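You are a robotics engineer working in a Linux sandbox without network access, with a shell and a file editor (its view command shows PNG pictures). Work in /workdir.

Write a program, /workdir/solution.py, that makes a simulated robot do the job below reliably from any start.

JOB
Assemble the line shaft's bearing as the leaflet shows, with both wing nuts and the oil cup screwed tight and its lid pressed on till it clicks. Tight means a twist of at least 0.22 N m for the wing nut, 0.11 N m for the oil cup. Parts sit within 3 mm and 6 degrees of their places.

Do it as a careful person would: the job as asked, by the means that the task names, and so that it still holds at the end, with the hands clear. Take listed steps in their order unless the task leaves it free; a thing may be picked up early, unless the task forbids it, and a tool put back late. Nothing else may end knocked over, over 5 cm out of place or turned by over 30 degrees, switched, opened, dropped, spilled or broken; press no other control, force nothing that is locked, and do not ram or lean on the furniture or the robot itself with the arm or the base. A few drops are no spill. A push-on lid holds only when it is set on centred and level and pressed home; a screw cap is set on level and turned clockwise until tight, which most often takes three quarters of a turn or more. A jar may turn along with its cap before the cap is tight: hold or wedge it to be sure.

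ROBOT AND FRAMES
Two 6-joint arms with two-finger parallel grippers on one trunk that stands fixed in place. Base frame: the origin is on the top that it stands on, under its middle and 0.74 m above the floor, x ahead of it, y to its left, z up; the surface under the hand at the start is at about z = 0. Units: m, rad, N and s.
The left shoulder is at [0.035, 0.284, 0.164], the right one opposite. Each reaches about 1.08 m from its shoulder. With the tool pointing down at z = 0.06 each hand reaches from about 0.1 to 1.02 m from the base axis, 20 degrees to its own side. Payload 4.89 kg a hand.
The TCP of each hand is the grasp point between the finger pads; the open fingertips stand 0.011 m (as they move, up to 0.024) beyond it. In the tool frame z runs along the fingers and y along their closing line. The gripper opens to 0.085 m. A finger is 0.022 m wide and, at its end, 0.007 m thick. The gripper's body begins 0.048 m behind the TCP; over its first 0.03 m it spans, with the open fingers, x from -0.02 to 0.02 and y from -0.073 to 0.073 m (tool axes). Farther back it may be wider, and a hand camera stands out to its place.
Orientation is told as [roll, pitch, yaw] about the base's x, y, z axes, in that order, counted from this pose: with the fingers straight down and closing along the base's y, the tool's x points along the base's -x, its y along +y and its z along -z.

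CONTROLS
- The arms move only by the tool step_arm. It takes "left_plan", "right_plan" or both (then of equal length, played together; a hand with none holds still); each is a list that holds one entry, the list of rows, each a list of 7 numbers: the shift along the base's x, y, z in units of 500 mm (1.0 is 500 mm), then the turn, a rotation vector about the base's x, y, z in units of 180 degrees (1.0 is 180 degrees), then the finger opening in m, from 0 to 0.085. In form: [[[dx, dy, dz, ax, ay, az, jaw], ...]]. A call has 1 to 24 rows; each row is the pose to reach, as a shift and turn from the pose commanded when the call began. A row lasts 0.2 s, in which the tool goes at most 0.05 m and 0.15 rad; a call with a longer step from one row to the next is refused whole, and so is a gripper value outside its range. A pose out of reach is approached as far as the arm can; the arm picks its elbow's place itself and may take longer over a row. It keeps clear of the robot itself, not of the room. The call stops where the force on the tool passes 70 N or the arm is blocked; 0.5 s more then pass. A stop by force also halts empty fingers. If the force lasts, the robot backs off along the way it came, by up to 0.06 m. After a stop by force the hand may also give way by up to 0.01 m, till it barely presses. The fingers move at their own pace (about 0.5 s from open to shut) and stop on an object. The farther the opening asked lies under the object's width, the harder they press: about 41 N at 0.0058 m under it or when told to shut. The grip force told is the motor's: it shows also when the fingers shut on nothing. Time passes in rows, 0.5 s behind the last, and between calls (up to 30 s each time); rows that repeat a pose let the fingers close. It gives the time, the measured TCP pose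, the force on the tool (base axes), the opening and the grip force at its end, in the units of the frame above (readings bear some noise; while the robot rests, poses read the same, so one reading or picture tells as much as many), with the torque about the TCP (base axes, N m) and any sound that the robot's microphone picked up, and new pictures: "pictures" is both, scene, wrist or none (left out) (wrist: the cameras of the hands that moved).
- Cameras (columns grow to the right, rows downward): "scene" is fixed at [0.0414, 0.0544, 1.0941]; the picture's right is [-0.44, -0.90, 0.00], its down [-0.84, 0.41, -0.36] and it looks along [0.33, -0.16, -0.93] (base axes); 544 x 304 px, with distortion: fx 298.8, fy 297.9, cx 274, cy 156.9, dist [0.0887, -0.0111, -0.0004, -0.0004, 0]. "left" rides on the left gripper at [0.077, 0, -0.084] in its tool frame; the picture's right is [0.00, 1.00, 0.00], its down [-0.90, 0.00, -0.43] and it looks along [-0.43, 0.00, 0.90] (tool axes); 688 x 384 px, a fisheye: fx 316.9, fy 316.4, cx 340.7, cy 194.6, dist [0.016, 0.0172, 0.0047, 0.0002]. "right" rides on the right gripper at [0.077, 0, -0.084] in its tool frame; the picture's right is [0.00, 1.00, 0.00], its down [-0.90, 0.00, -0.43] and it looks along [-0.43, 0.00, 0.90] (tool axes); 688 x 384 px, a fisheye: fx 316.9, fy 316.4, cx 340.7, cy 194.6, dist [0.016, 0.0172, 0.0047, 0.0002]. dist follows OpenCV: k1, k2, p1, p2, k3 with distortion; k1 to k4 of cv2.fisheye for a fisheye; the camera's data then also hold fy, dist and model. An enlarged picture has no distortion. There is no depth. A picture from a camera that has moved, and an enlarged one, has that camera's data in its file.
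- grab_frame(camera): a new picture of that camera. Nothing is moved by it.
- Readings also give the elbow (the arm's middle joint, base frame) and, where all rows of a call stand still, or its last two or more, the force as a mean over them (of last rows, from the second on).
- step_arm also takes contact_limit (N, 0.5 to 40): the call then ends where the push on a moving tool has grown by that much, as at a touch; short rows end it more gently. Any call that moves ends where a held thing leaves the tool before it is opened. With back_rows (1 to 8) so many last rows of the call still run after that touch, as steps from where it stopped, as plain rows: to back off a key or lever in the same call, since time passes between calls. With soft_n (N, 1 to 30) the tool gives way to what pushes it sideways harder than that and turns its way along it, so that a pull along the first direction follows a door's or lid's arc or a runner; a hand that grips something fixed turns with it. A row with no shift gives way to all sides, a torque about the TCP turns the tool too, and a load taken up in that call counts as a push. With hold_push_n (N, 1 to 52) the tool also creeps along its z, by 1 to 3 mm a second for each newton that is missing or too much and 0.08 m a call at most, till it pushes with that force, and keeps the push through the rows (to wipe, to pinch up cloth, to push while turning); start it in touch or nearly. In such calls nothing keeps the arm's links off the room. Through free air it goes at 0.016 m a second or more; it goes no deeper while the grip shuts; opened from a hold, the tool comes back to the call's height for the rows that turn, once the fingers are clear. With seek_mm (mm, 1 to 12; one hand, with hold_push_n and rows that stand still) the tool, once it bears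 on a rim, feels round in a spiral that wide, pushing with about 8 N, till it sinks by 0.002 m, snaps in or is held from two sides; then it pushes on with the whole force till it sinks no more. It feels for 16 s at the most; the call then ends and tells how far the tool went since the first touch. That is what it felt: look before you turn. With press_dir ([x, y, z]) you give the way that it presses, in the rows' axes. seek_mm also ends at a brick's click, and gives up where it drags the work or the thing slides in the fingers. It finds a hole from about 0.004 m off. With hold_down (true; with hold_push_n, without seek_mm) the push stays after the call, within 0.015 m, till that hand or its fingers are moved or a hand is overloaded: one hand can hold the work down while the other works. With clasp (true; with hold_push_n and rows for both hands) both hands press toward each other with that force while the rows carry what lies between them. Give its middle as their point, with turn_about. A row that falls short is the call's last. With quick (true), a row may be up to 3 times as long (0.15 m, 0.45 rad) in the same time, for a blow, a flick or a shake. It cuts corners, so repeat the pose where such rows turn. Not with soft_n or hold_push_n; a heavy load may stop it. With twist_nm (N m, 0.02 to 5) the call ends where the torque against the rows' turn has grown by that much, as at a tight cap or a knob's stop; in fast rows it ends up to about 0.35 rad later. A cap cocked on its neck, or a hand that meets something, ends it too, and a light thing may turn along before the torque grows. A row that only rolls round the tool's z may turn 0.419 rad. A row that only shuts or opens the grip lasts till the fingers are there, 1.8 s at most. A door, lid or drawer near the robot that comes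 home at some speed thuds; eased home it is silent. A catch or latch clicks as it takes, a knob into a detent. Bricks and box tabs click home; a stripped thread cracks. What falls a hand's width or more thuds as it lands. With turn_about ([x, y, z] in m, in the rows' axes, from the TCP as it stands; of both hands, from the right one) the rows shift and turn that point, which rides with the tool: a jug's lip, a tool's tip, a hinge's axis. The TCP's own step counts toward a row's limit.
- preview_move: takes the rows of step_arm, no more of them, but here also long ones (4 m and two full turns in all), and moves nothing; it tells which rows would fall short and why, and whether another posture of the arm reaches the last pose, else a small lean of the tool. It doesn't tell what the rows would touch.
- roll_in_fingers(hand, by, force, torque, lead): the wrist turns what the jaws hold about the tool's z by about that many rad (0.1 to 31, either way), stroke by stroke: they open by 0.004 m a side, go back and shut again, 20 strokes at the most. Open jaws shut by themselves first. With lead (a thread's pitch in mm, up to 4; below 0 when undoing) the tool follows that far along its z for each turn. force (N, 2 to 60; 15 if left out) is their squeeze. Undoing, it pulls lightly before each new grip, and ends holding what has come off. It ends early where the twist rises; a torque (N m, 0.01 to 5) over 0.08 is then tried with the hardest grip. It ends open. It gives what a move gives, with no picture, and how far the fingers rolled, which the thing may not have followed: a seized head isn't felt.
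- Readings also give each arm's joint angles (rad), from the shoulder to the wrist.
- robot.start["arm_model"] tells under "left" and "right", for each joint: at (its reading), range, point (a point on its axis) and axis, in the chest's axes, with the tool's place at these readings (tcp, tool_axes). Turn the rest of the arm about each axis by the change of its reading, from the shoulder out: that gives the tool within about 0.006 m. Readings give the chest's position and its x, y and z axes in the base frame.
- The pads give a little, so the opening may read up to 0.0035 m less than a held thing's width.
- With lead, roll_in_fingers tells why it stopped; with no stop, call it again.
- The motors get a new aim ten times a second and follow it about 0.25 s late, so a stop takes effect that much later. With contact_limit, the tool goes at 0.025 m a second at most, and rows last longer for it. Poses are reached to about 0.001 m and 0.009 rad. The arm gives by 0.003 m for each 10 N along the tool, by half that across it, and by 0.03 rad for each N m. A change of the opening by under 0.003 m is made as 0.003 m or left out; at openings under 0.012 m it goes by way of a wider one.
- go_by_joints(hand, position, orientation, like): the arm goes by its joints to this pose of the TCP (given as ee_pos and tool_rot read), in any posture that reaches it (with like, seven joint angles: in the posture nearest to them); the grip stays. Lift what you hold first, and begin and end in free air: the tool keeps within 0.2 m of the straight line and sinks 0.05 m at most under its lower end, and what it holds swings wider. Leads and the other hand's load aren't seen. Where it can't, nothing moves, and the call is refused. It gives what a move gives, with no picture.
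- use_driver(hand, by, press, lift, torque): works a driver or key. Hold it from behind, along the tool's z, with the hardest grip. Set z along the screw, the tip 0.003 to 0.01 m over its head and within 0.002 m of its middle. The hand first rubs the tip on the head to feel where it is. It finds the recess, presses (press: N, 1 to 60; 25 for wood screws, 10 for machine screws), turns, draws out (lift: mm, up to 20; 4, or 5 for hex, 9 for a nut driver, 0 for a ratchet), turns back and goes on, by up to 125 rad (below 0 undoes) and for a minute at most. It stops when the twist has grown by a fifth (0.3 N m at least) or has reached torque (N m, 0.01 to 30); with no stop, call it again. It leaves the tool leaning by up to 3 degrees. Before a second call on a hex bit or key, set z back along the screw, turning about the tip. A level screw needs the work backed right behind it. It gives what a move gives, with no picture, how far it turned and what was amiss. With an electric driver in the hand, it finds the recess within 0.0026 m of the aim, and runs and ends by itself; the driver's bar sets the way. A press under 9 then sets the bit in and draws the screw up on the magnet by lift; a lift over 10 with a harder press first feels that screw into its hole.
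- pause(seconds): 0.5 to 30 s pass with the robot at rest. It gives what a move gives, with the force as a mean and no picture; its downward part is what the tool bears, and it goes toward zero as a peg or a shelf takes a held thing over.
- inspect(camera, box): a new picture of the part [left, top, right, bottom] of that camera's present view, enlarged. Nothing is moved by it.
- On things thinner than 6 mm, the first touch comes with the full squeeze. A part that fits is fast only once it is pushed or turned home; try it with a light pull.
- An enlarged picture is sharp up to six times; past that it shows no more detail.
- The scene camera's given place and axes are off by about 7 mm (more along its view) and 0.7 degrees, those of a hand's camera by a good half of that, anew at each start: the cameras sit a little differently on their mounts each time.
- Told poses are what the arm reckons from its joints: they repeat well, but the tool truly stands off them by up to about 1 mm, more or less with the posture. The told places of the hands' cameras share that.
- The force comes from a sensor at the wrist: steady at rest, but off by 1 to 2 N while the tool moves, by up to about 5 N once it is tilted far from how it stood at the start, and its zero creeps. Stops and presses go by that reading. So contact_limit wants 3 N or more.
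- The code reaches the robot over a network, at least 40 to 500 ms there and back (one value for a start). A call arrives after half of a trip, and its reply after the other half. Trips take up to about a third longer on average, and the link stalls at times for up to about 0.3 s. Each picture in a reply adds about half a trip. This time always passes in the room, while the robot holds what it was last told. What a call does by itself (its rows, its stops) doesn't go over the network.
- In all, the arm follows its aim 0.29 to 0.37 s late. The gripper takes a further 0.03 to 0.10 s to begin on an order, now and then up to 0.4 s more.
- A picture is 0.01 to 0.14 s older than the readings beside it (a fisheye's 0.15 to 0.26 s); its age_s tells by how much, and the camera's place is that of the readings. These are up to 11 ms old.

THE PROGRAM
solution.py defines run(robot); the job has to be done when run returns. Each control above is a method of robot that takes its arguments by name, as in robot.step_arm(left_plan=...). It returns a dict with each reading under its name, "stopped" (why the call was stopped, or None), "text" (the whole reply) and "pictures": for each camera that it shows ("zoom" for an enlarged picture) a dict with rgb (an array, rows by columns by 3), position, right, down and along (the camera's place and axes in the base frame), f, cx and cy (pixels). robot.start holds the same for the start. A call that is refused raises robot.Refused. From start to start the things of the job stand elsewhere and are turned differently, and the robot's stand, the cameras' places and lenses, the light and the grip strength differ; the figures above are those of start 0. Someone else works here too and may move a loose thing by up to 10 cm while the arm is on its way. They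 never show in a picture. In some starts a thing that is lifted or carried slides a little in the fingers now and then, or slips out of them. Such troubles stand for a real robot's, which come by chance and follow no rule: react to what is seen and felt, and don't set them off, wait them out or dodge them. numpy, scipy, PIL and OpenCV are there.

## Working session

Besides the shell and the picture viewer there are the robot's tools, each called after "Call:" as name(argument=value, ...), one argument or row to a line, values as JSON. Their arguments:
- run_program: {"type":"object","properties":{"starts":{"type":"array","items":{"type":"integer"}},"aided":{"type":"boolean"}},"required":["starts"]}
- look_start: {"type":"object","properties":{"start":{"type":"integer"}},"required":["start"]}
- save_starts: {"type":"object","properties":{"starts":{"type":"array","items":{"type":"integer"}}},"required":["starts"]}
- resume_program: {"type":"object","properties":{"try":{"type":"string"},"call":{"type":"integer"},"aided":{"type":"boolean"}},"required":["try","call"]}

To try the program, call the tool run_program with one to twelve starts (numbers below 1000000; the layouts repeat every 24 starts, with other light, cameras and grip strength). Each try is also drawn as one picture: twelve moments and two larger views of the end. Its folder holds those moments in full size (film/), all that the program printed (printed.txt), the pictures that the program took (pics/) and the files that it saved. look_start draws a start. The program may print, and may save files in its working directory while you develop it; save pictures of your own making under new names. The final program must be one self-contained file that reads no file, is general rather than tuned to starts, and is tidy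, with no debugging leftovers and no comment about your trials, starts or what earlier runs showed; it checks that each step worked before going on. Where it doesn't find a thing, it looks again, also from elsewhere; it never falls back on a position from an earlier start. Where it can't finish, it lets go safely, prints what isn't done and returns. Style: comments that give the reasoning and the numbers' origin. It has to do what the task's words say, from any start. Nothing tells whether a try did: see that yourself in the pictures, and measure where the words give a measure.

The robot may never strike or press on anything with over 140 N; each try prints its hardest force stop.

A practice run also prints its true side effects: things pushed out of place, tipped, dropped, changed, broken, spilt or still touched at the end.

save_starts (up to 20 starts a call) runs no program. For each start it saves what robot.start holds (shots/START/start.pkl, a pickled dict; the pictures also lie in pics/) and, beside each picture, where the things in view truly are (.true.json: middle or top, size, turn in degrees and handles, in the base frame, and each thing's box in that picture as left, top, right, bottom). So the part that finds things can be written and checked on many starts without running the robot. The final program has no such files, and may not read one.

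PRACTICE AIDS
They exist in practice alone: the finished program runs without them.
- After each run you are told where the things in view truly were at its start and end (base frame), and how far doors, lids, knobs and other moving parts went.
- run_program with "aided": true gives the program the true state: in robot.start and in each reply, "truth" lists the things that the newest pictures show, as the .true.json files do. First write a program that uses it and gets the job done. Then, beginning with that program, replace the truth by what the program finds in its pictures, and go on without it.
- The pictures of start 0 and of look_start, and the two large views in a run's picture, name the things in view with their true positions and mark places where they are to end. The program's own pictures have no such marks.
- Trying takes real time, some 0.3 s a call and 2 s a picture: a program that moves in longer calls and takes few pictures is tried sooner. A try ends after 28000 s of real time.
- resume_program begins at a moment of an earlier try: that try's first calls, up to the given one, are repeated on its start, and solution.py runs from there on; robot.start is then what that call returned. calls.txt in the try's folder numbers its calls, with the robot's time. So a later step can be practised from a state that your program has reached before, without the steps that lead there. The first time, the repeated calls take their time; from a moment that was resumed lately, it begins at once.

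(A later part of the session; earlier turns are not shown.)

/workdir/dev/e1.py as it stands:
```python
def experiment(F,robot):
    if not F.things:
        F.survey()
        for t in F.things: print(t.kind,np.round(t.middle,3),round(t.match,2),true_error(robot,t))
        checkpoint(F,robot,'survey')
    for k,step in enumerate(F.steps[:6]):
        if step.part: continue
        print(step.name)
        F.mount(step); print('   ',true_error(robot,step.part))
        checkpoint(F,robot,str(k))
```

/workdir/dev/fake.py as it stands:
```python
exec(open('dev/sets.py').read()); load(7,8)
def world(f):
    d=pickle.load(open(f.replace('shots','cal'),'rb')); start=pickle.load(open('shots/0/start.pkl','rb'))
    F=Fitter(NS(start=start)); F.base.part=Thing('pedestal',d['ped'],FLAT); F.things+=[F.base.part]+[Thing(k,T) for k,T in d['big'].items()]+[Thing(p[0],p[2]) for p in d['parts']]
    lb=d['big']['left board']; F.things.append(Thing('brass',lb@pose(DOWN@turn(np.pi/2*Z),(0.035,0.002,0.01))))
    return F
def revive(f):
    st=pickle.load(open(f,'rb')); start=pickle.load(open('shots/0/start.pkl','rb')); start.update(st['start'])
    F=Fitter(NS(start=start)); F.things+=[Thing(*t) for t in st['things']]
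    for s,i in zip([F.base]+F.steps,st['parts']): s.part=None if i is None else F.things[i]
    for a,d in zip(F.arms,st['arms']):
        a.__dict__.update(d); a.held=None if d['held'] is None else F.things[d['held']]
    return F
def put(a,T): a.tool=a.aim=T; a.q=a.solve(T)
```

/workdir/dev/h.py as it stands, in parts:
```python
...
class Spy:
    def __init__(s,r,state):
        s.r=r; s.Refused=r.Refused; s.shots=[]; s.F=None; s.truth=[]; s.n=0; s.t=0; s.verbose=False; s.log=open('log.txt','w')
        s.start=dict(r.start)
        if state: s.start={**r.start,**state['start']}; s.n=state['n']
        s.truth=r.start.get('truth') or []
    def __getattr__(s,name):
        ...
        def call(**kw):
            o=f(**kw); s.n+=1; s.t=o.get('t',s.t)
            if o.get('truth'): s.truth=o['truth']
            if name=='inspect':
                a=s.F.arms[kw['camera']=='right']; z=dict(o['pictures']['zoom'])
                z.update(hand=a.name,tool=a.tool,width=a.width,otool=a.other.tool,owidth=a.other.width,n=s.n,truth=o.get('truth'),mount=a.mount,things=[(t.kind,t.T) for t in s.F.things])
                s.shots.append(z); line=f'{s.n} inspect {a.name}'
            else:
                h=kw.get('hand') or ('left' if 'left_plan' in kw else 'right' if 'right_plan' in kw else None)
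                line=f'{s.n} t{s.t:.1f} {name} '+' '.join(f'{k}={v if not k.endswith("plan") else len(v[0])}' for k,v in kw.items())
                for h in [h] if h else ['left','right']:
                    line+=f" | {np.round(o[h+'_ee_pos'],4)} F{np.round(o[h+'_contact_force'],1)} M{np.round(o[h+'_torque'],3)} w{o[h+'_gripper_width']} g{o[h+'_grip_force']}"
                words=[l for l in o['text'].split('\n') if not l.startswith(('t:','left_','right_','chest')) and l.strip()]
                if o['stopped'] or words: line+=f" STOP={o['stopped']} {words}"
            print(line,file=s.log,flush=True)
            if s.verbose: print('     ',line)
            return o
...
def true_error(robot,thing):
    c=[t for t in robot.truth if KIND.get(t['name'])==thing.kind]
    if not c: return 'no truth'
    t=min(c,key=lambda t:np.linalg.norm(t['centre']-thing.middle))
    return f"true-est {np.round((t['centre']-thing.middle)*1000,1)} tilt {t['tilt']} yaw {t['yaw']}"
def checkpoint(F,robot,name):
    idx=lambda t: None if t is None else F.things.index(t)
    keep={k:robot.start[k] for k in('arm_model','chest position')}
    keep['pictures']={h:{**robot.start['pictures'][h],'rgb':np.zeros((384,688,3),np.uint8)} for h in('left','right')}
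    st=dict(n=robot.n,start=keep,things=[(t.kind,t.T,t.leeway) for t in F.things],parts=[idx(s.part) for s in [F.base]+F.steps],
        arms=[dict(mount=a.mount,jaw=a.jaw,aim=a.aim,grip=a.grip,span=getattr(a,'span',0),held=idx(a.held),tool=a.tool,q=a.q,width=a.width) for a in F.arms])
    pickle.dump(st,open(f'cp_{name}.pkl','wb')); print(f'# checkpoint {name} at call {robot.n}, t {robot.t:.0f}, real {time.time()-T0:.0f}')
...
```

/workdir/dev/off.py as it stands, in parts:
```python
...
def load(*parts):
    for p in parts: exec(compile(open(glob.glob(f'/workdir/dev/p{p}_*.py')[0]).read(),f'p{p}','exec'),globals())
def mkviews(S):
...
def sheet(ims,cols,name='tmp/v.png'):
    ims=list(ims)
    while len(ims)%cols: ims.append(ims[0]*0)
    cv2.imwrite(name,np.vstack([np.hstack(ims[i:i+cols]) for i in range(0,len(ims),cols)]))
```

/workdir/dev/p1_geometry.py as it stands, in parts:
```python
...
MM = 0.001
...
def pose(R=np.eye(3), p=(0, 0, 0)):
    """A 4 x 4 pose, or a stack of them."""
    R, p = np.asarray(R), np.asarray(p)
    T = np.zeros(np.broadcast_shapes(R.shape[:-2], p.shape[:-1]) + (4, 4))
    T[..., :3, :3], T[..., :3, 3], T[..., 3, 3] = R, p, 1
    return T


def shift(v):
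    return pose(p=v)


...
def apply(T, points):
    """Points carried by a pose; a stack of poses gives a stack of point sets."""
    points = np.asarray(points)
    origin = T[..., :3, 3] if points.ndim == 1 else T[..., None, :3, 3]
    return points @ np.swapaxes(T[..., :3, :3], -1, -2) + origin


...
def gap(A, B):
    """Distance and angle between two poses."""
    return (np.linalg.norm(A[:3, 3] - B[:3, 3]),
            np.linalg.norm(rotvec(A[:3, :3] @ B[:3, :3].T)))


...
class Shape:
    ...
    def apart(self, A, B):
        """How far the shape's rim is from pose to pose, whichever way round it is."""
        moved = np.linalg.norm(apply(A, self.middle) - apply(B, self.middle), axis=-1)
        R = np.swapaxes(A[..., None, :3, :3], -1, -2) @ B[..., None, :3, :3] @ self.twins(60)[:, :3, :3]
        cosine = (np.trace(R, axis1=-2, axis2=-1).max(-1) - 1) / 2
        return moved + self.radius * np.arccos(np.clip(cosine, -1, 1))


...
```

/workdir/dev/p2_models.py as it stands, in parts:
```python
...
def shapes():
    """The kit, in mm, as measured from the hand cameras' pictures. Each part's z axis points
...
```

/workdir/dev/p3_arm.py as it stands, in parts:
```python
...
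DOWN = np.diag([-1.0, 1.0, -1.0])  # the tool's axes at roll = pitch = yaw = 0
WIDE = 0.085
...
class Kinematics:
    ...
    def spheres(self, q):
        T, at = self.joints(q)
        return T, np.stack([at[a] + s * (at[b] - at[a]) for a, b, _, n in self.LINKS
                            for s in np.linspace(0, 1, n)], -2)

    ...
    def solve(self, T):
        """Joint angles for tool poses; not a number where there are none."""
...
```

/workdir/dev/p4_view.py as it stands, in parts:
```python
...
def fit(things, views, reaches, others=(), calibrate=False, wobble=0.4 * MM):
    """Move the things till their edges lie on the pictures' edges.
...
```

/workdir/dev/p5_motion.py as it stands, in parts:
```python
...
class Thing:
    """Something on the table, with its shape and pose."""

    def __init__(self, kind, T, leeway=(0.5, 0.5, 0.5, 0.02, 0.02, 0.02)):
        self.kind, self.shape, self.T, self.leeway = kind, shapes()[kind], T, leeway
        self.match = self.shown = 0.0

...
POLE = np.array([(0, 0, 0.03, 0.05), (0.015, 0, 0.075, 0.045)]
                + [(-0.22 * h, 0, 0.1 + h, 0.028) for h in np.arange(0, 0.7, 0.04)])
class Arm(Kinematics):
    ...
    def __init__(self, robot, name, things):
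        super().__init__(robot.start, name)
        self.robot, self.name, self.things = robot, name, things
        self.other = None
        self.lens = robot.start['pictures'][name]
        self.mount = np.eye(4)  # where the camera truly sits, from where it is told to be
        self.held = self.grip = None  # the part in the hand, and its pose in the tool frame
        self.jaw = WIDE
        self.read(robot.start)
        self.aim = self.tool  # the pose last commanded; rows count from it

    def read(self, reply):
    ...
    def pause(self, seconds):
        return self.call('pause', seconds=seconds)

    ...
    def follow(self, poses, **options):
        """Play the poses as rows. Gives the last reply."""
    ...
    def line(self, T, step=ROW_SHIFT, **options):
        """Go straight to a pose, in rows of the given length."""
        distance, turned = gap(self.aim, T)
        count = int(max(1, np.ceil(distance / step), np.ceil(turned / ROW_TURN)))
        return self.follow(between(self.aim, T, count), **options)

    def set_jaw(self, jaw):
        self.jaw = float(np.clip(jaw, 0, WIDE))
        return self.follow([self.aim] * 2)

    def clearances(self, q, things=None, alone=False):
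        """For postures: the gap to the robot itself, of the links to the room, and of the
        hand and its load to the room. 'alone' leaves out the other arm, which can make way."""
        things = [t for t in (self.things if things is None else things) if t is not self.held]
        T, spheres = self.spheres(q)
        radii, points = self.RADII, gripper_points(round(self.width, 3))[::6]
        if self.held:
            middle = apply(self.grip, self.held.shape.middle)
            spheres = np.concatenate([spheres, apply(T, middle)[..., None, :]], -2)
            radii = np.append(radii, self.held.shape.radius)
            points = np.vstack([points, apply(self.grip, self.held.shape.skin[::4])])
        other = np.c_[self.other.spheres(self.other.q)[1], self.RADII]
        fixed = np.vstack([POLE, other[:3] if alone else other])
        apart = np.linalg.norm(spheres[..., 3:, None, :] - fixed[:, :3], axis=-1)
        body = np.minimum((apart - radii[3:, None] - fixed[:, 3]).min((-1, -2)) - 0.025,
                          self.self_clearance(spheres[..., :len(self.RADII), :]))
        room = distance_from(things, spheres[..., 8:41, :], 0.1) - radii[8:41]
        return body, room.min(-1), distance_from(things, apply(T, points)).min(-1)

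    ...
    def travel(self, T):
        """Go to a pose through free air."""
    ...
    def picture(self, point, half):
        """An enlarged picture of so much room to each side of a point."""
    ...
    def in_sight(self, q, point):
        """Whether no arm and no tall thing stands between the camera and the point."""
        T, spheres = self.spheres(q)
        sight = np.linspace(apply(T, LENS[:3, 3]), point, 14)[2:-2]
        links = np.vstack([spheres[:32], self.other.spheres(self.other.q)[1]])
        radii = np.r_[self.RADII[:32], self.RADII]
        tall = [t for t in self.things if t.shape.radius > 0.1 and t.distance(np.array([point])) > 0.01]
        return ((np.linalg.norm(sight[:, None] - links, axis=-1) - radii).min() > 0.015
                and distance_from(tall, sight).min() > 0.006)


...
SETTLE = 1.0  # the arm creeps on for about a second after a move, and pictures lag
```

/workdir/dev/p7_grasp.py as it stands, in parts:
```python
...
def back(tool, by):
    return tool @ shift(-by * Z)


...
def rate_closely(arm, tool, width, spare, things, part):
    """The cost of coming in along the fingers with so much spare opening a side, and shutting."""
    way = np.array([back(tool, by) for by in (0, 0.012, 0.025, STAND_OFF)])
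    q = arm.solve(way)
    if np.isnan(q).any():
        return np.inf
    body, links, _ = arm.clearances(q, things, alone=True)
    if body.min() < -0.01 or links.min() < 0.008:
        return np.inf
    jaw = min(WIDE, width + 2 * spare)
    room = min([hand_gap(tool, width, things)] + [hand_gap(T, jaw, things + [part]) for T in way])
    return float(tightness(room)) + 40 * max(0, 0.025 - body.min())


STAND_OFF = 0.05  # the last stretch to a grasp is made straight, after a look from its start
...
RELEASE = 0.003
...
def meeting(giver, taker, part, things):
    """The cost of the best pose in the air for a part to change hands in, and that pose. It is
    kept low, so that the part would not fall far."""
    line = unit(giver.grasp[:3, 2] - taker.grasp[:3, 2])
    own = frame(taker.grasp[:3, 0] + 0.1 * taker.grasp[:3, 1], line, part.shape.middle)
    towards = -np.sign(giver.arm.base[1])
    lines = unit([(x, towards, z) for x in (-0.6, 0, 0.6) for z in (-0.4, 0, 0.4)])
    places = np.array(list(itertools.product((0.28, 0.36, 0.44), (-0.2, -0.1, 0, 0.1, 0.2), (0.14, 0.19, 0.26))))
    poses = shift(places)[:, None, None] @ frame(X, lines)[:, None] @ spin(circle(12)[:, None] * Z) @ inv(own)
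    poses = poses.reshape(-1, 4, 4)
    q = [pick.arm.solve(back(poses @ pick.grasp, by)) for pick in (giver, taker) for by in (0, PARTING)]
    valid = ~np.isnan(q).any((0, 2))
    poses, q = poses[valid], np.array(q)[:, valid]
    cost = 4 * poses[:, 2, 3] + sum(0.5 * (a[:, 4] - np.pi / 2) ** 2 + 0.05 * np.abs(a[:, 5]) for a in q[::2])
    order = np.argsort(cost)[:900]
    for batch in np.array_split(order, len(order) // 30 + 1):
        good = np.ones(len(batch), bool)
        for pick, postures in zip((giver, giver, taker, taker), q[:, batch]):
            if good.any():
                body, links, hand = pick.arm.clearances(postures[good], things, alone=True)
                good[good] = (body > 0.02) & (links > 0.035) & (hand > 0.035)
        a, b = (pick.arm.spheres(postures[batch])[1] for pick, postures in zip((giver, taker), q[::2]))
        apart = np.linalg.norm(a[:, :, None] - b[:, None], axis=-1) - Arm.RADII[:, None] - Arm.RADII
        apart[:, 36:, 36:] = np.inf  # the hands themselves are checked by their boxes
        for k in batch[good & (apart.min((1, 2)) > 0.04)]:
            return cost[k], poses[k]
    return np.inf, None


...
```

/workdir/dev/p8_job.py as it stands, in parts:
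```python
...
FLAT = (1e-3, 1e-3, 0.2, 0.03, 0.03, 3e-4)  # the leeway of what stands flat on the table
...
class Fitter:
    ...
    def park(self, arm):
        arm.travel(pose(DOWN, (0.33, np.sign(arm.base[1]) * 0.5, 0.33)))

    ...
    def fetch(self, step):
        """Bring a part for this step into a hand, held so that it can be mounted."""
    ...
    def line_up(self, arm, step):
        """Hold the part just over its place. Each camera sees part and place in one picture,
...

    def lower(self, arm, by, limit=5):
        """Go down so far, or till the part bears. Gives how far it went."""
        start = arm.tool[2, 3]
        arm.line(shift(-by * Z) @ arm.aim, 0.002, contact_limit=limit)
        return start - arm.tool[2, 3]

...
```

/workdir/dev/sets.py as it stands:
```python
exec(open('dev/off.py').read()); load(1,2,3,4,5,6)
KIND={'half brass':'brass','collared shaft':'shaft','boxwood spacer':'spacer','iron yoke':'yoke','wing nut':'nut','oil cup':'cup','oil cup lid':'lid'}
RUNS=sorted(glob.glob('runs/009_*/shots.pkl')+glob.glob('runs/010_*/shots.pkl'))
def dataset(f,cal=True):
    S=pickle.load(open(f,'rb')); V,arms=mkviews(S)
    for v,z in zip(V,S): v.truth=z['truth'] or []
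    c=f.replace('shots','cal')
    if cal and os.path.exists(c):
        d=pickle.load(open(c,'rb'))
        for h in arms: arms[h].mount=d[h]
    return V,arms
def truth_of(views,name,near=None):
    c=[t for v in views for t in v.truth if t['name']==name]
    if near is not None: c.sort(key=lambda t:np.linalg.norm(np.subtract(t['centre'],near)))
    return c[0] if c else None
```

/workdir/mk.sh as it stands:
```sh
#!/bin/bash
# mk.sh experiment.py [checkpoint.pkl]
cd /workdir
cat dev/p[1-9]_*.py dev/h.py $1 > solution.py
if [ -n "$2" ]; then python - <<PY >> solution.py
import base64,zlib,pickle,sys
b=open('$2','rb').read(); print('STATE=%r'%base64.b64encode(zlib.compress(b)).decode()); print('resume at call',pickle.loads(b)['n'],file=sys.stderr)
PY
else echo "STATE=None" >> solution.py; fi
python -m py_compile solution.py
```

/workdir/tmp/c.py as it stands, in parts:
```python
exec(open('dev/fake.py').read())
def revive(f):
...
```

View /workdir/runs/012_start97/film.png

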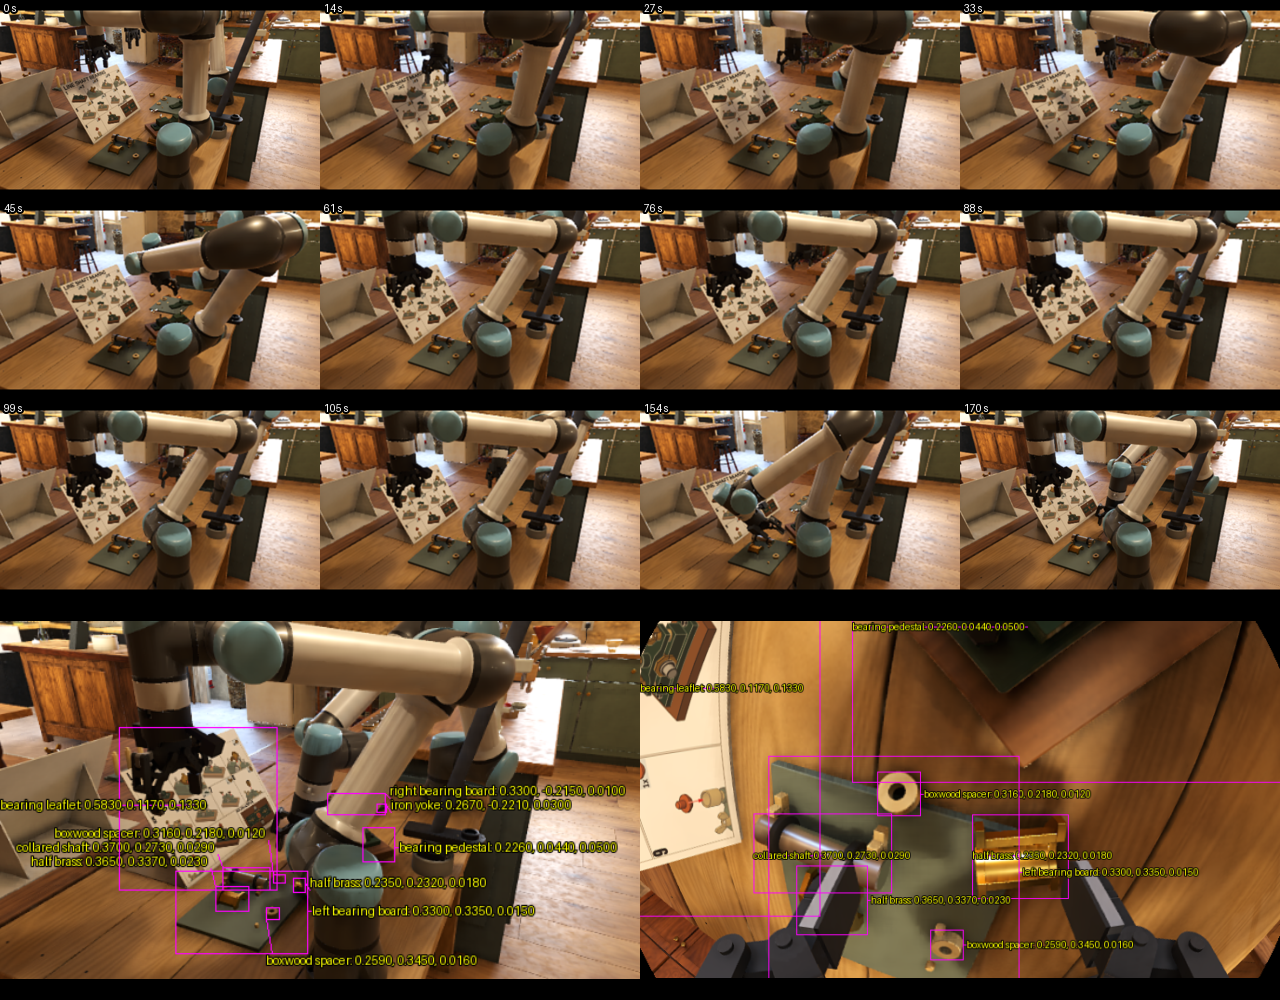

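```bash
cd /workdir; python - <<'EOF'
s=open('dev/p5_motion.py').read()
s=s.replace('''    def clearances(self, q, things=None, alone=False):
        """For postures: the gap to the robot itself, of the links to the room, and of the
        hand and its load to the room. 'alone' leaves out the other arm, which can make way."""''','''    def clearances(self, q, things=None, other=None):
        """For postures: the gap to the robot itself, of the links to the room, and of the
        hand and its load to the room. 'other' is the other arm's posture, if not the present."""''')
s=s.replace('''        other = np.c_[self.other.spheres(self.other.q)[1], self.RADII]
        fixed = np.vstack([POLE, other[:3] if alone else other])
''','''        other = self.other.spheres(self.other.q if other is None else other)[1]
        fixed = np.vstack([POLE, np.c_[other, self.RADII + 0.01]])
''')
s=s.replace('''        links = np.vstack([spheres[:32], self.other.spheres(self.other.q)[1]])
        radii = np.r_[self.RADII[:32], self.RADII]
''','''        links = np.vstack([spheres[:32], self.other.spheres(self.other.q)[1][:41]])
        radii = np.r_[self.RADII[:32], self.RADII[:41]]
''')
s=s.replace('''        self.jaw = WIDE
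        self.read(robot.start)
''','''        self.jaw = WIDE
        self.rest = pose(DOWN, (0.33, -0.5 * self.side, 0.33))  # out of the other arm's way
        self.read(robot.start)
''')
open('dev/p5_motion.py','w').write(s)
s=open('dev/p7_grasp.py').read()
s=s.replace("arm.clearances(q, things, alone=True)","arm.clearances(q, things, arm.other.solve(arm.other.rest))")
s=s.replace("pick.arm.clearances(postures[good], things, alone=True)","pick.arm.clearances(postures[good], things, pick.arm.other.solve(pick.arm.other.rest))")
open('dev/p7_grasp.py','w').write(s)
s=open('dev/p8_job.py').read()
s=s.replace("        arm.travel(pose(DOWN, (0.33, np.sign(arm.base[1]) * 0.5, 0.33)))","        if gap(arm.aim, arm.rest)[0] > 0.002:\n            arm.travel(arm.rest)")
open('dev/p8_job.py','w').write(s)
s=open('dev/h.py').read()
s=s.replace("('t:','left_','right_','chest')","('t:','left_','right_','chest','left joints','right joints')")
open('dev/h.py','w').write(s)
EOF
grep -n "spheres\[:41\]\|LINKS = " -A3 dev/p3_arm.py | head; ./mk.sh dev/e1.py runs/012_start108/cp_survey.pkl
```

```text
70:    LINKS = [(0, 1, 0.068, 3), (1, 2, 0.062, 3), (2, 3, 0.056, 10), (3, 4, 0.058, 3),
71-             (4, 5, 0.043, 10), (5, 6, 0.043, 4), (6, 7, 0.043, 3), (7, 8, 0.042, 5),
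72-             (9, 9, 0.022, 1), (10, 11, 0.022, 3), (12, 13, 0.022, 3)]
73-    RADII = np.concatenate([[r] * n for _, _, r, n in LINKS])resume at call 50
```

Call:
resume_program(
  try="012_start108",
  call=50,
  aided=true,
)

```text
start 108: the program ran to its end; ended at 207 s after 45 calls; force stops 0; side effects: none; picture: runs/013_start108/film.png
truly, at the start (base frame, m): bearing pedestal middle [0.318, 0.068, 0.05], turned -134.0 degrees; half brass middle [0.459, 0.415, 0.016], turned 172.0 degrees; half brass middle [0.38, 0.333, 0.023], turned 91.0 degrees; collared shaft middle [0.387, 0.27, 0.029], turned -89.0 degrees; boxwood spacer middle [0.217, 0.261, 0.006], turned 150.0 degrees; boxwood spacer middle [0.222, 0.409, 0.006], turned 76.0 degrees; iron yoke middle [0.225, -0.124, 0.028], turned 1.0 degrees; wing nut middle [0.327, -0.142, 0.017], turned -92.0 degrees; wing nut middle [0.263, -0.244, 0.017], turned -104.0 degrees; oil cup middle [0.468, -0.24, 0.014], turned -2.0 degrees; oil cup lid middle [0.216, -0.214, 0.013], turned -20.0 degrees; bearing leaflet middle [0.602, 0.032, 0.133], turned -84.0 degrees; right bearing board middle [0.329, -0.216, 0.01], turned -92.0 degrees; left bearing board middle [0.345, 0.33, 0.015], turned -89.0 degrees
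truly, at the end (base frame, m): bearing pedestal middle [0.318, 0.068, 0.05], turned -134.0 degrees; half brass middle [0.317, 0.068, 0.053], turned -135.0 degrees; half brass middle [0.38, 0.333, 0.023], turned 91.0 degrees; collared shaft middle [0.387, 0.27, 0.029], turned -89.0 degrees; boxwood spacer middle [0.217, 0.261, 0.006], turned 150.0 degrees; boxwood spacer middle [0.222, 0.409, 0.006], turned 76.0 degrees; iron yoke middle [0.225, -0.124, 0.028], turned 1.0 degrees; wing nut middle [0.327, -0.142, 0.017], turned -92.0 degrees; wing nut middle [0.263, -0.244, 0.017], turned -104.0 degrees; oil cup middle [0.468, -0.24, 0.014], turned -2.0 degrees; oil cup lid middle [0.216, -0.214, 0.013], turned -20.0 degrees; left bearing board middle [0.345, 0.33, 0.015], turned -89.0 degrees; new carrot seed tin middle [0.42, -0.68, 0.141], turned -74.0 degrees; stone dish middle [0.23, -0.7, 0.146], turned -14.0 degrees; bearing leaflet middle [0.602, 0.032, 0.133], turned -84.0 degrees; right bearing board middle [0.329, -0.216, 0.01], turned -92.0 degrees
truly, parts that move: cabbage seed drawer slides from 0 (shut) to 195 (open) mm: 0 at the start, 0 to 0 on the way, 0 at the end
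lower half brass
   line up 0 0.7188581363541989 [12.5 11.5]
   line up 1 0.7871950557844594 [0.2 3. ]
   went 0.016 of 0.025 [-0.5 -2.  -2.1]
   placed lower half brass 0.7056240552911902 [ 0.2265 -0.4907  1.3311] 0.0018627983931440743
    true-est [-0.3  1.2 -1.8] tilt 0 yaw -135.0
# checkpoint 0 at call 87, t 188, real 81
shaft
Traceback (most recent call last):
  File "solution.py", line 1749, in run
    try: experiment(F,robot)
         ~~~~~~~~~~^^^^^^^^^
  File "solution.py", line 1762, in experiment
    F.mount(step); print('   ',true_error(robot,step.part))
    ~~~~~~~^^^^^^
  File "solution.py", line 1684, in mount
    arm = self.fetch(step)
  File "solution.py", line 1621, in fetch
    pick, taker, where = self.plan(step, part)
                         ~~~~~~~~~^^^^^^^^^^^^
  File "solution.py", line 1532, in plan
    raise Trouble(f'no way to grasp the {part.kind}')
<run_path>.Trouble: no way to grasp the shaft
real 99 sim 206.3 pictures 11
```

```bash
cd /workdir; grep -v inspect runs/013_start108/log.txt | sed -n '18,34p' | cut -c1-200; cat > tmp/pics.py <<'EOF'
exec(open('dev/fake.py').read())
# pics.py run first last [cols size]: the program's pictures with what it believed drawn in
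S=pickle.load(open(f'runs/{sys.argv[1]}/shots.pkl','rb')); S=[z for z in S if int(sys.argv[2])<=z['n']<=int(sys.argv[3])]
V,arms=mkviews(S); size=int(sys.argv[5]) if len(sys.argv)>5 else 420; ims=[]
for v,z in zip(V,S):
    im=cv2.resize(np.uint8(255*(v.rgb[:,:,::-1]/255.)**0.7),(size,size),interpolation=cv2.INTER_AREA)
    cv2.putText(im,f"{z['n']} {z['hand']}",(4,16),0,0.55,(0,255,255),2); ims.append(im)
sheet(ims,int(sys.argv[4]) if len(sys.argv)>4 else 3)
EOF
python tmp/pics.py 013_start108 60 90 4 400
```

```text
71 t162.5 step_arm left_plan=4 | [0.3145 0.0647 0.0999] F[-0.6 -0.8 -1.9] M[ 0.08 -0.06  0.03] w0.0519 g28.9
72 t167.8 step_arm right_plan=21 | [ 0.3998 -0.189   0.1433] F[ 1.5 -2.5 -0.4] M[0.22 0.09 0.16] w0.0853 g0.1
73 t170.4 step_arm right_plan=8 | [ 0.3522 -0.0853  0.0987] F[ 1.8 -3.4 -0.5] M[0.19 0.04 0.18] w0.0853 g0.1
74 t172.2 pause seconds=1.0 | [0.3145 0.0647 0.0998] F[-0.7 -0.9 -2. ] M[ 0.11 -0.09  0.03] w0.0519 g28.5 | [ 0.3522 -0.0855  0.0987] F[ 1.8 -3.6 -0.7] M[0.22 0.06 0.17] w0.0853 g0.1
77 t175.1 step_arm left_plan=3 | [0.3141 0.0642 0.0875] F[-0.9 -1.3 -2. ] M[ 0.13 -0.11  0.06] w0.0519 g28.7
78 t176.9 pause seconds=1.0 | [0.3141 0.0642 0.0876] F[-0.9 -1.4 -1.4] M[ 0.14 -0.08  0.05] w0.0519 g29.0 | [ 0.3522 -0.0855  0.0987] F[ 1.8 -3.4 -0.5] M[0.2  0.04 0.19] w0.0853 g0.0
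81 t179.1 step_arm left_plan=1 | [0.3141 0.0642 0.087 ] F[-1.3 -0.9 -2. ] M[ 0.12 -0.17  0.02] w0.0519 g28.6
82 t182.1 step_arm left_plan=14 contact_limit=5 | [0.314 0.064 0.071] F[-0.5 -2.  -2.1] M[ 0.17 -0.09  0.01] w0.0519 g28.5 STOP=stopped in row 11 (left hand): the force on the tool changed by as much 
83 t183.6 step_arm left_plan=2 | [0.3141 0.064  0.0713] F[-0.8 -1.  -0.9] M[ 0.17 -0.13  0.03] w0.0575 g0.0
84 t185.8 step_arm left_plan=6 | [0.3058 0.0549 0.1195] F[-0.3 -1.2 -1.2] M[ 0.19 -0.06  0.  ] w0.0575 g0.0
85 t187.5 pause seconds=1.0 | [0.3057 0.0549 0.1193] F[-0.4 -1.2 -1.2] M[ 0.2  -0.07  0.01] w0.0575 g0.0 | [ 0.3522 -0.0855  0.0987] F[ 2.1 -3.5 -0.7] M[0.22 0.06 0.22] w0.0853 g0.0
88 t193.7 step_arm right_plan=21 | [ 0.3971 -0.3941  0.2415] F[ 0.9 -0.2 -0.7] M[0.06 0.12 0.08] w0.0853 g0.2
89 t196.3 step_arm right_plan=8 | [ 0.3299 -0.5004  0.3295] F[ 0.7  0.4 -0.1] M[-0.04  0.08  0.01] w0.0853 g0.1
90 t199.4 step_arm left_plan=10 | [0.3582 0.1903 0.1294] F[-1.2 -1.1 -1. ] M[ 0.19 -0.15 -0.03] w0.0575 g0.0
91 t201.2 pause seconds=1.0 | [0.3582 0.1901 0.1293] F[-1.1 -1.  -1.1] M[ 0.18 -0.13 -0.02] w0.0575 g0.0 | [ 0.33   -0.5003  0.3295] F[0.8 0.4 0. ] M[-0.04  0.1   0.  ] w0.0853 g0.0
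93 t204.6 step_arm left_plan=10 | [0.344  0.2216 0.1424] F[-0.7 -2.7 -0.5] M[ 0.33 -0.14  0.16] w0.0575 g0.2
94 t206.3 pause seconds=1.0 | [0.3441 0.2214 0.1424] F[-0.6 -2.2 -0.4] M[ 0.27 -0.11  0.15] w0.0575 g0.1 | [ 0.33   -0.5004  0.3295] F[ 0.9  0.3 -0.1] M[-0.03  0.1   0.01] w0.0853 g0.1
```

View /workdir/tmp/v.png

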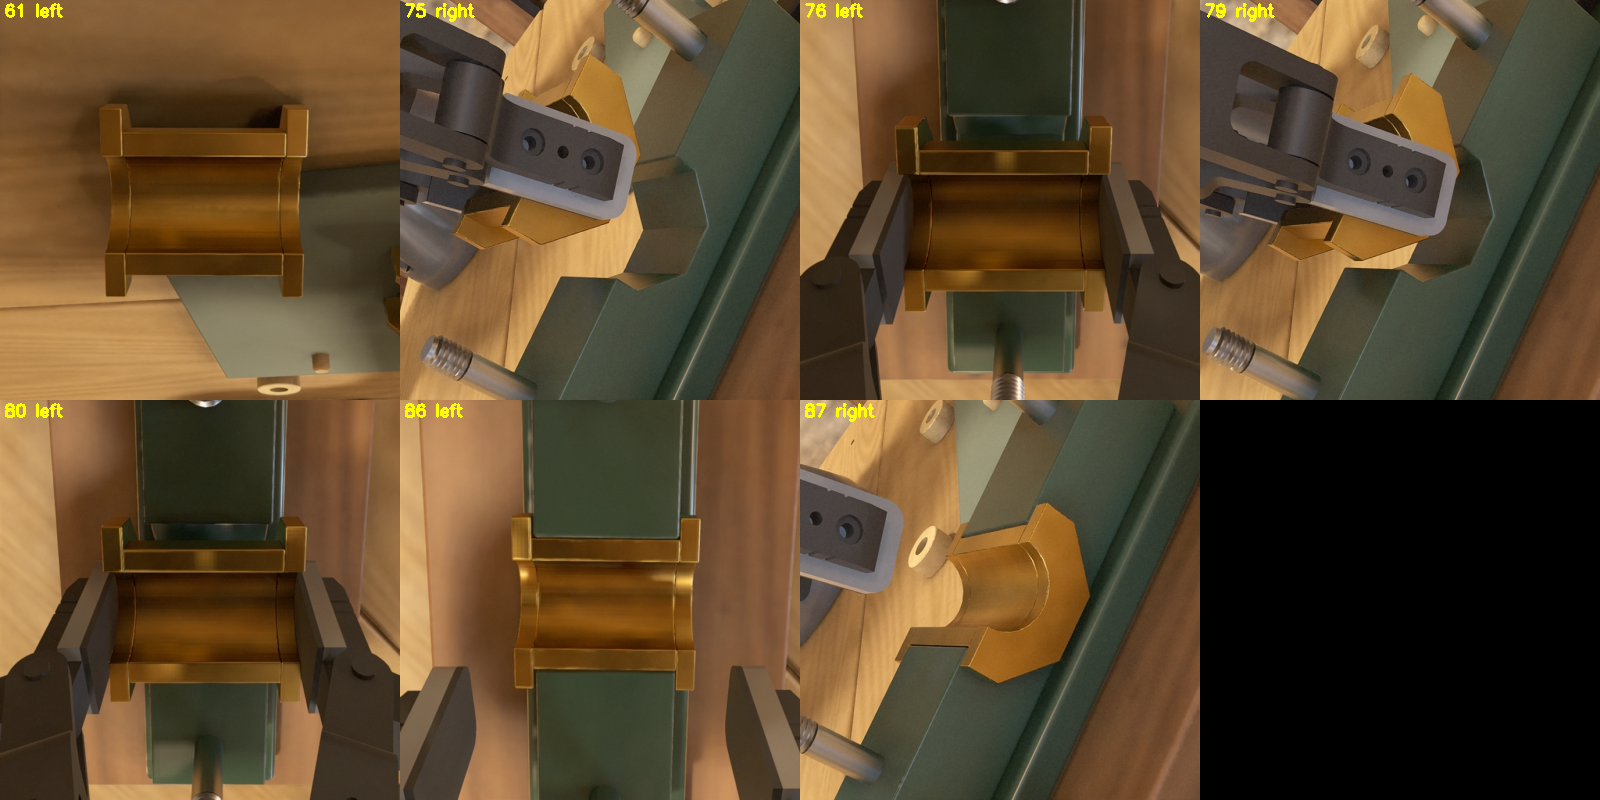

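```bash
cd /workdir; grep "^82 " runs/013_start108/log.txt; python - <<'EOF'
s=open('dev/p8_job.py').read()
a=s.index("    def lower(self"); 
s=s[:a]+'''    def lower(self, arm, height):
        """Take the tool straight down to a height, feeling round if the part catches on a rim.
        Gives how far above it the tool stays."""
        for n in range(3):
            above = arm.tool[2, 3] - height
            if above < 1.5 * MM:
                break
            if n < 2:
                arm.line(shift(-(above + MM) * Z) @ arm.aim, 0.002, contact_limit=6)
            else:
                arm.follow([arm.aim] * 5, hold_push_n=8, seek_mm=3, press_dir=[0, 0, -1])
                arm.aim = arm.tool
            print('   lower', n, arm.tool[2, 3] - height, arm.force)
        return arm.tool[2, 3] - height

    def let_go(self, arm):
        arm.held = None
        arm.set_jaw(arm.span + 2 * RELEASE)
        arm.line(back(arm.aim, STAND_OFF), 0.01)

    def set_in(self, arm, step):
        self.lower(arm, arm.tool[2, 3] - step.hover + step.short)
        self.let_go(arm)

    def mount(self, step):
        self.shunned = []
        arm = self.fetch(step)
        part = arm.held
        half = self.line_up(arm, step)
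        self.set_in(arm, step)
        step.part = part
        arm.pause(SETTLE)
        part.T = step.target
        views = [a.picture(part.middle, half) for a in self.arms]
        fit([part, self.base.part], views, np.array([5, 4, 3, 2, 1.5, 1.2, 1, 1, 1]) * MM, self.things)
        print('   placed', step.name, part.match, (part.middle - apply(step.target, part.shape.middle)) * 1000, part.shape.apart(part.T, step.target))
        for s in self.steps:
            if s.part:
                s.part.T = s.target
'''
open('dev/p8_job.py','w').write(s)
s=open('dev/e1.py').read()
s=s.replace("    for k,step in","    for s in F.steps:\n        if s.part: s.part.T=s.target\n    for k,step in")
open('dev/e1.py','w').write(s)
EOF
./mk.sh dev/e1.py runs/013_start108/cp_0.pkl
```

```text
82 t182.1 step_arm left_plan=14 contact_limit=5 | [0.314 0.064 0.071] F[-0.5 -2.  -2.1] M[ 0.17 -0.09  0.01] w0.0519 g28.5 STOP=stopped in row 11 (left hand): the force on the tool changed by as much as was asked; the commanded pose now lies on the row's line, as far along as the tool got ["stopped in row 11 (left hand): the force on the tool changed by as much as was asked; the commanded pose now lies on the row's line, as far along as the tool got"]resume at call 87
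```

Call:
resume_program(
  try="013_start108",
  call=87,
  aided=true,
)

```text
start 108: the program ran to its end; ended at 565 s after 202 calls; force stops 0; side effects: none; picture: runs/014_start108/film.png
truly, at the start (base frame, m): bearing pedestal middle [0.318, 0.068, 0.05], turned -134.0 degrees; half brass middle [0.459, 0.415, 0.016], turned 172.0 degrees; half brass middle [0.38, 0.333, 0.023], turned 91.0 degrees; collared shaft middle [0.387, 0.27, 0.029], turned -89.0 degrees; boxwood spacer middle [0.217, 0.261, 0.006], turned 150.0 degrees; boxwood spacer middle [0.222, 0.409, 0.006], turned 76.0 degrees; iron yoke middle [0.225, -0.124, 0.028], turned 1.0 degrees; wing nut middle [0.327, -0.142, 0.017], turned -92.0 degrees; wing nut middle [0.263, -0.244, 0.017], turned -104.0 degrees; oil cup middle [0.468, -0.24, 0.014], turned -2.0 degrees; oil cup lid middle [0.216, -0.214, 0.013], turned -20.0 degrees; bearing leaflet middle [0.602, 0.032, 0.133], turned -84.0 degrees; right bearing board middle [0.329, -0.216, 0.01], turned -92.0 degrees; left bearing board middle [0.345, 0.33, 0.015], turned -89.0 degrees
truly, at the end (base frame, m): bearing pedestal middle [0.318, 0.068, 0.05], turned -134.0 degrees; half brass middle [0.317, 0.068, 0.053], turned -135.0 degrees; half brass middle [0.318, 0.067, 0.078], turned 46.0 degrees; collared shaft middle [0.318, 0.068, 0.065], turned -134.0 degrees; boxwood spacer middle [0.36, 0.11, 0.072], turned -121.0 degrees; boxwood spacer middle [0.276, 0.025, 0.072], turned -37.0 degrees; iron yoke middle [0.318, 0.068, 0.097], turned -134.0 degrees; wing nut middle [0.327, -0.142, 0.017], turned -92.0 degrees; wing nut middle [0.263, -0.244, 0.017], turned -104.0 degrees; oil cup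 middle [0.468, -0.24, 0.014], turned -2.0 degrees; oil cup lid middle [0.216, -0.214, 0.013], turned -20.0 degrees; left bearing board middle [0.345, 0.33, 0.015], turned -89.0 degrees; bearing leaflet middle [0.602, 0.032, 0.133], turned -84.0 degrees; right bearing board middle [0.329, -0.216, 0.01], turned -92.0 degrees; wheel stand middle [0.382, 0.06, -0.157], turned -90.0 degrees
shaft
   line up 0 0.7419499020732472 [12.3 98.6]
   line up 1 0.7199888308408032 [  3.2 143.1]
   line up 2 0.7248700625262483 [ 1.9 99.7]
   line up 3 0.714668548986248 [ 0.9 17.6]
   lower 0 -0.0009000000000000119 [ 0.4  0.2 -3.8]
   placed shaft 0.748025181334274 [-0.3581  0.4966  0.0214] 0.002784426565106943
    true-est [-0.4  0.4 -1.1] tilt 2 yaw -134.0
# checkpoint 1 at call 129, t 269, real 78
upper half brass
   line up 0 0.8085035803443724 [12.7  6.2]
   line up 1 0.795103430386567 [0.7 7.2]
   line up 2 0.8067941950382386 [0.8 7.6]
   line up 3 0.8053741320872929 [1. 6.]
   lower 0 0.000800000000000009 [-2.1  0.6  4.2]
   placed upper half brass 0.8176502260239532 [ 0.331  -0.404   0.4046] 0.0007471812813760098
    true-est [ 0.7 -0.6 -1.1] tilt 180 yaw 46.0
# checkpoint 2 at call 171, t 342, real 147
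first spacer
   line up 0 0.7588069037893611 [ 12.5 442. ]
   line up 1 0.7602107648568551 [  1.2 202.9]
   line up 2 0.7671121890256567 [  1.7 365.2]
   line up 3 0.7764064937345453 [ 0.3 60.8]
   lower 0 0.0005000000000000143 [-1.2 -1.6  4.1]
   placed first spacer 0.7960831002168706 [ 0.0074 -0.3701  0.836 ] 0.0010603841614085098
    true-est [ 0.3  1.3 -1. ] tilt 0 yaw -37.0
# checkpoint 3 at call 214, t 421, real 221
second spacer
   line up 0 0.7245937317801766 [12.9 32.9]
   line up 1 0.7070953044819295 [  0.4 123.1]
   line up 2 0.7105127480242429 [ 0.4 87.9]
   line up 3 0.7211601202909935 [0.3 5.4]
   lower 0 0.0006000000000000033 [0.1 0.9 5.8]
   placed second spacer 0.7863652137757462 [ 0.6032 -0.1794  0.7489] 0.0011074205486260565
    true-est [ 0.7 -0.2 -0.9] tilt 0 yaw -121.0
# checkpoint 4 at call 256, t 498, real 290
yoke
   line up 0 0.6977840575076941 [11.8 69. ]
   line up 1 0.7316260244792151 [0.2 4.7]
   lower 0 9.999999999998899e-05 [ 0.  -0.1 -4. ]
   placed yoke 0.780533848425166 [-0.022   0.1795 -0.229 ] 0.000603814794027096
    true-est [ 0.2  0.6 -0.8] tilt 0 yaw -134.0
# checkpoint 5 at call 289, t 564, real 351
real 352 sim 564.0 pictures 61
```

```bash
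cd /workdir
python - <<'EOF'
s=open('dev/p5_motion.py').read()
s=s.replace('''    def __init__(self, kind, T, leeway=(0.5, 0.5, 0.5, 0.02, 0.02, 0.02)):
        self.kind, self.shape, self.T, self.leeway = kind, shapes()[kind], T, leeway
''','''    def __init__(self, kind, T, leeway=None):
        self.kind, self.shape, self.T = kind, shapes()[kind], T
        # No picture tells how a round part is turned about its axis.
        self.leeway = leeway or (0.5, 0.5, 0.5 if self.shape.fold else 1e-4, 0.02, 0.02, 0.02)
''')
open('dev/p5_motion.py','w').write(s)
s=open('dev/h.py').read()
s=s.replace("    F.things+=[Thing(*t) for t in st['things']]","    F.things+=[Thing(k,T,l if l==FLAT else None) for k,T,l in st['things']]")
s=s.replace('''                if o['stopped'] or words: line+=f" STOP={o['stopped']} {words}"''','''                if o['stopped'] or words: line+=f" {words or o['stopped']}"''')
open('dev/h.py','w').write(s)
EOF
cat > dev/e2.py <<'EOF'
def experiment(F,robot):
    step=F.steps[6]; F.shunned=[]
    arm=F.fetch(step); print(arm.name,arm.grip); checkpoint(F,robot,'held')
    F.line_up(arm,step); print(true_error(robot,arm.held)); 
    arm.other.line(back(arm.other.aim,0.08)); F.park(arm.other)
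    checkpoint(F,robot,'lined')
EOF
./mk.sh dev/e2.py runs/014_start108/cp_5.pkl
```

```text
resume at call 289
```

Call:
resume_program(
  try="014_start108",
  call=289,
  aided=true,
)

```text
start 108: the program ran to its end; ended at 660 s after 47 calls; force stops 0; side effects: pb nut1 is still touched; picture: runs/015_start108/film.png
truly, at the start (base frame, m): bearing pedestal middle [0.318, 0.068, 0.05], turned -134.0 degrees; half brass middle [0.459, 0.415, 0.016], turned 172.0 degrees; half brass middle [0.38, 0.333, 0.023], turned 91.0 degrees; collared shaft middle [0.387, 0.27, 0.029], turned -89.0 degrees; boxwood spacer middle [0.217, 0.261, 0.006], turned 150.0 degrees; boxwood spacer middle [0.222, 0.409, 0.006], turned 76.0 degrees; iron yoke middle [0.225, -0.124, 0.028], turned 1.0 degrees; wing nut middle [0.327, -0.142, 0.017], turned -92.0 degrees; wing nut middle [0.263, -0.244, 0.017], turned -104.0 degrees; oil cup middle [0.468, -0.24, 0.014], turned -2.0 degrees; oil cup lid middle [0.216, -0.214, 0.013], turned -20.0 degrees; bearing leaflet middle [0.602, 0.032, 0.133], turned -84.0 degrees; right bearing board middle [0.329, -0.216, 0.01], turned -92.0 degrees; left bearing board middle [0.345, 0.33, 0.015], turned -89.0 degrees
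truly, at the end (base frame, m): bearing pedestal middle [0.318, 0.068, 0.05], turned -134.0 degrees; half brass middle [0.317, 0.068, 0.053], turned -135.0 degrees; half brass middle [0.318, 0.067, 0.078], turned 46.0 degrees; collared shaft middle [0.318, 0.068, 0.065], turned -134.0 degrees; boxwood spacer middle [0.36, 0.11, 0.072], turned -121.0 degrees; boxwood spacer middle [0.276, 0.025, 0.072], turned -37.0 degrees; iron yoke middle [0.225, -0.124, 0.028], turned 2.0 degrees; wing nut middle [0.327, -0.142, 0.017], turned -92.0 degrees; wing nut middle [0.275, 0.025, 0.118], turned -135.0 degrees; oil cup middle [0.468, -0.24, 0.014], turned -2.0 degrees; oil cup lid middle [0.216, -0.214, 0.013], turned -20.0 degrees; new carrot seed tin middle [0.42, -0.68, 0.141], turned -74.0 degrees; right bearing board middle [0.329, -0.216, 0.01], turned -92.0 degrees; stone dish middle [0.23, -0.7, 0.146], turned -14.0 degrees; bearing leaflet middle [0.602, 0.032, 0.133], turned -84.0 degrees; left bearing board middle [0.345, 0.33, 0.015], turned -89.0 degrees
left [[-1.     -0.     -0.     -0.    ]
 [ 0.      1.      0.      0.    ]
 [-0.     -0.     -1.      0.0269]
 [ 0.      0.      0.      1.    ]]
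# checkpoint held at call 323, t 634, real 61
   line up 0 0.7206111617684225 [12.  33.8]
   line up 1 0.7178382572880396 [0.2 9.5]
true-est [ 0.3  1.1 -0.4] tilt 0 yaw -135.0
# checkpoint lined at call 336, t 660, real 89
real 89 sim 660.0 pictures 11
```

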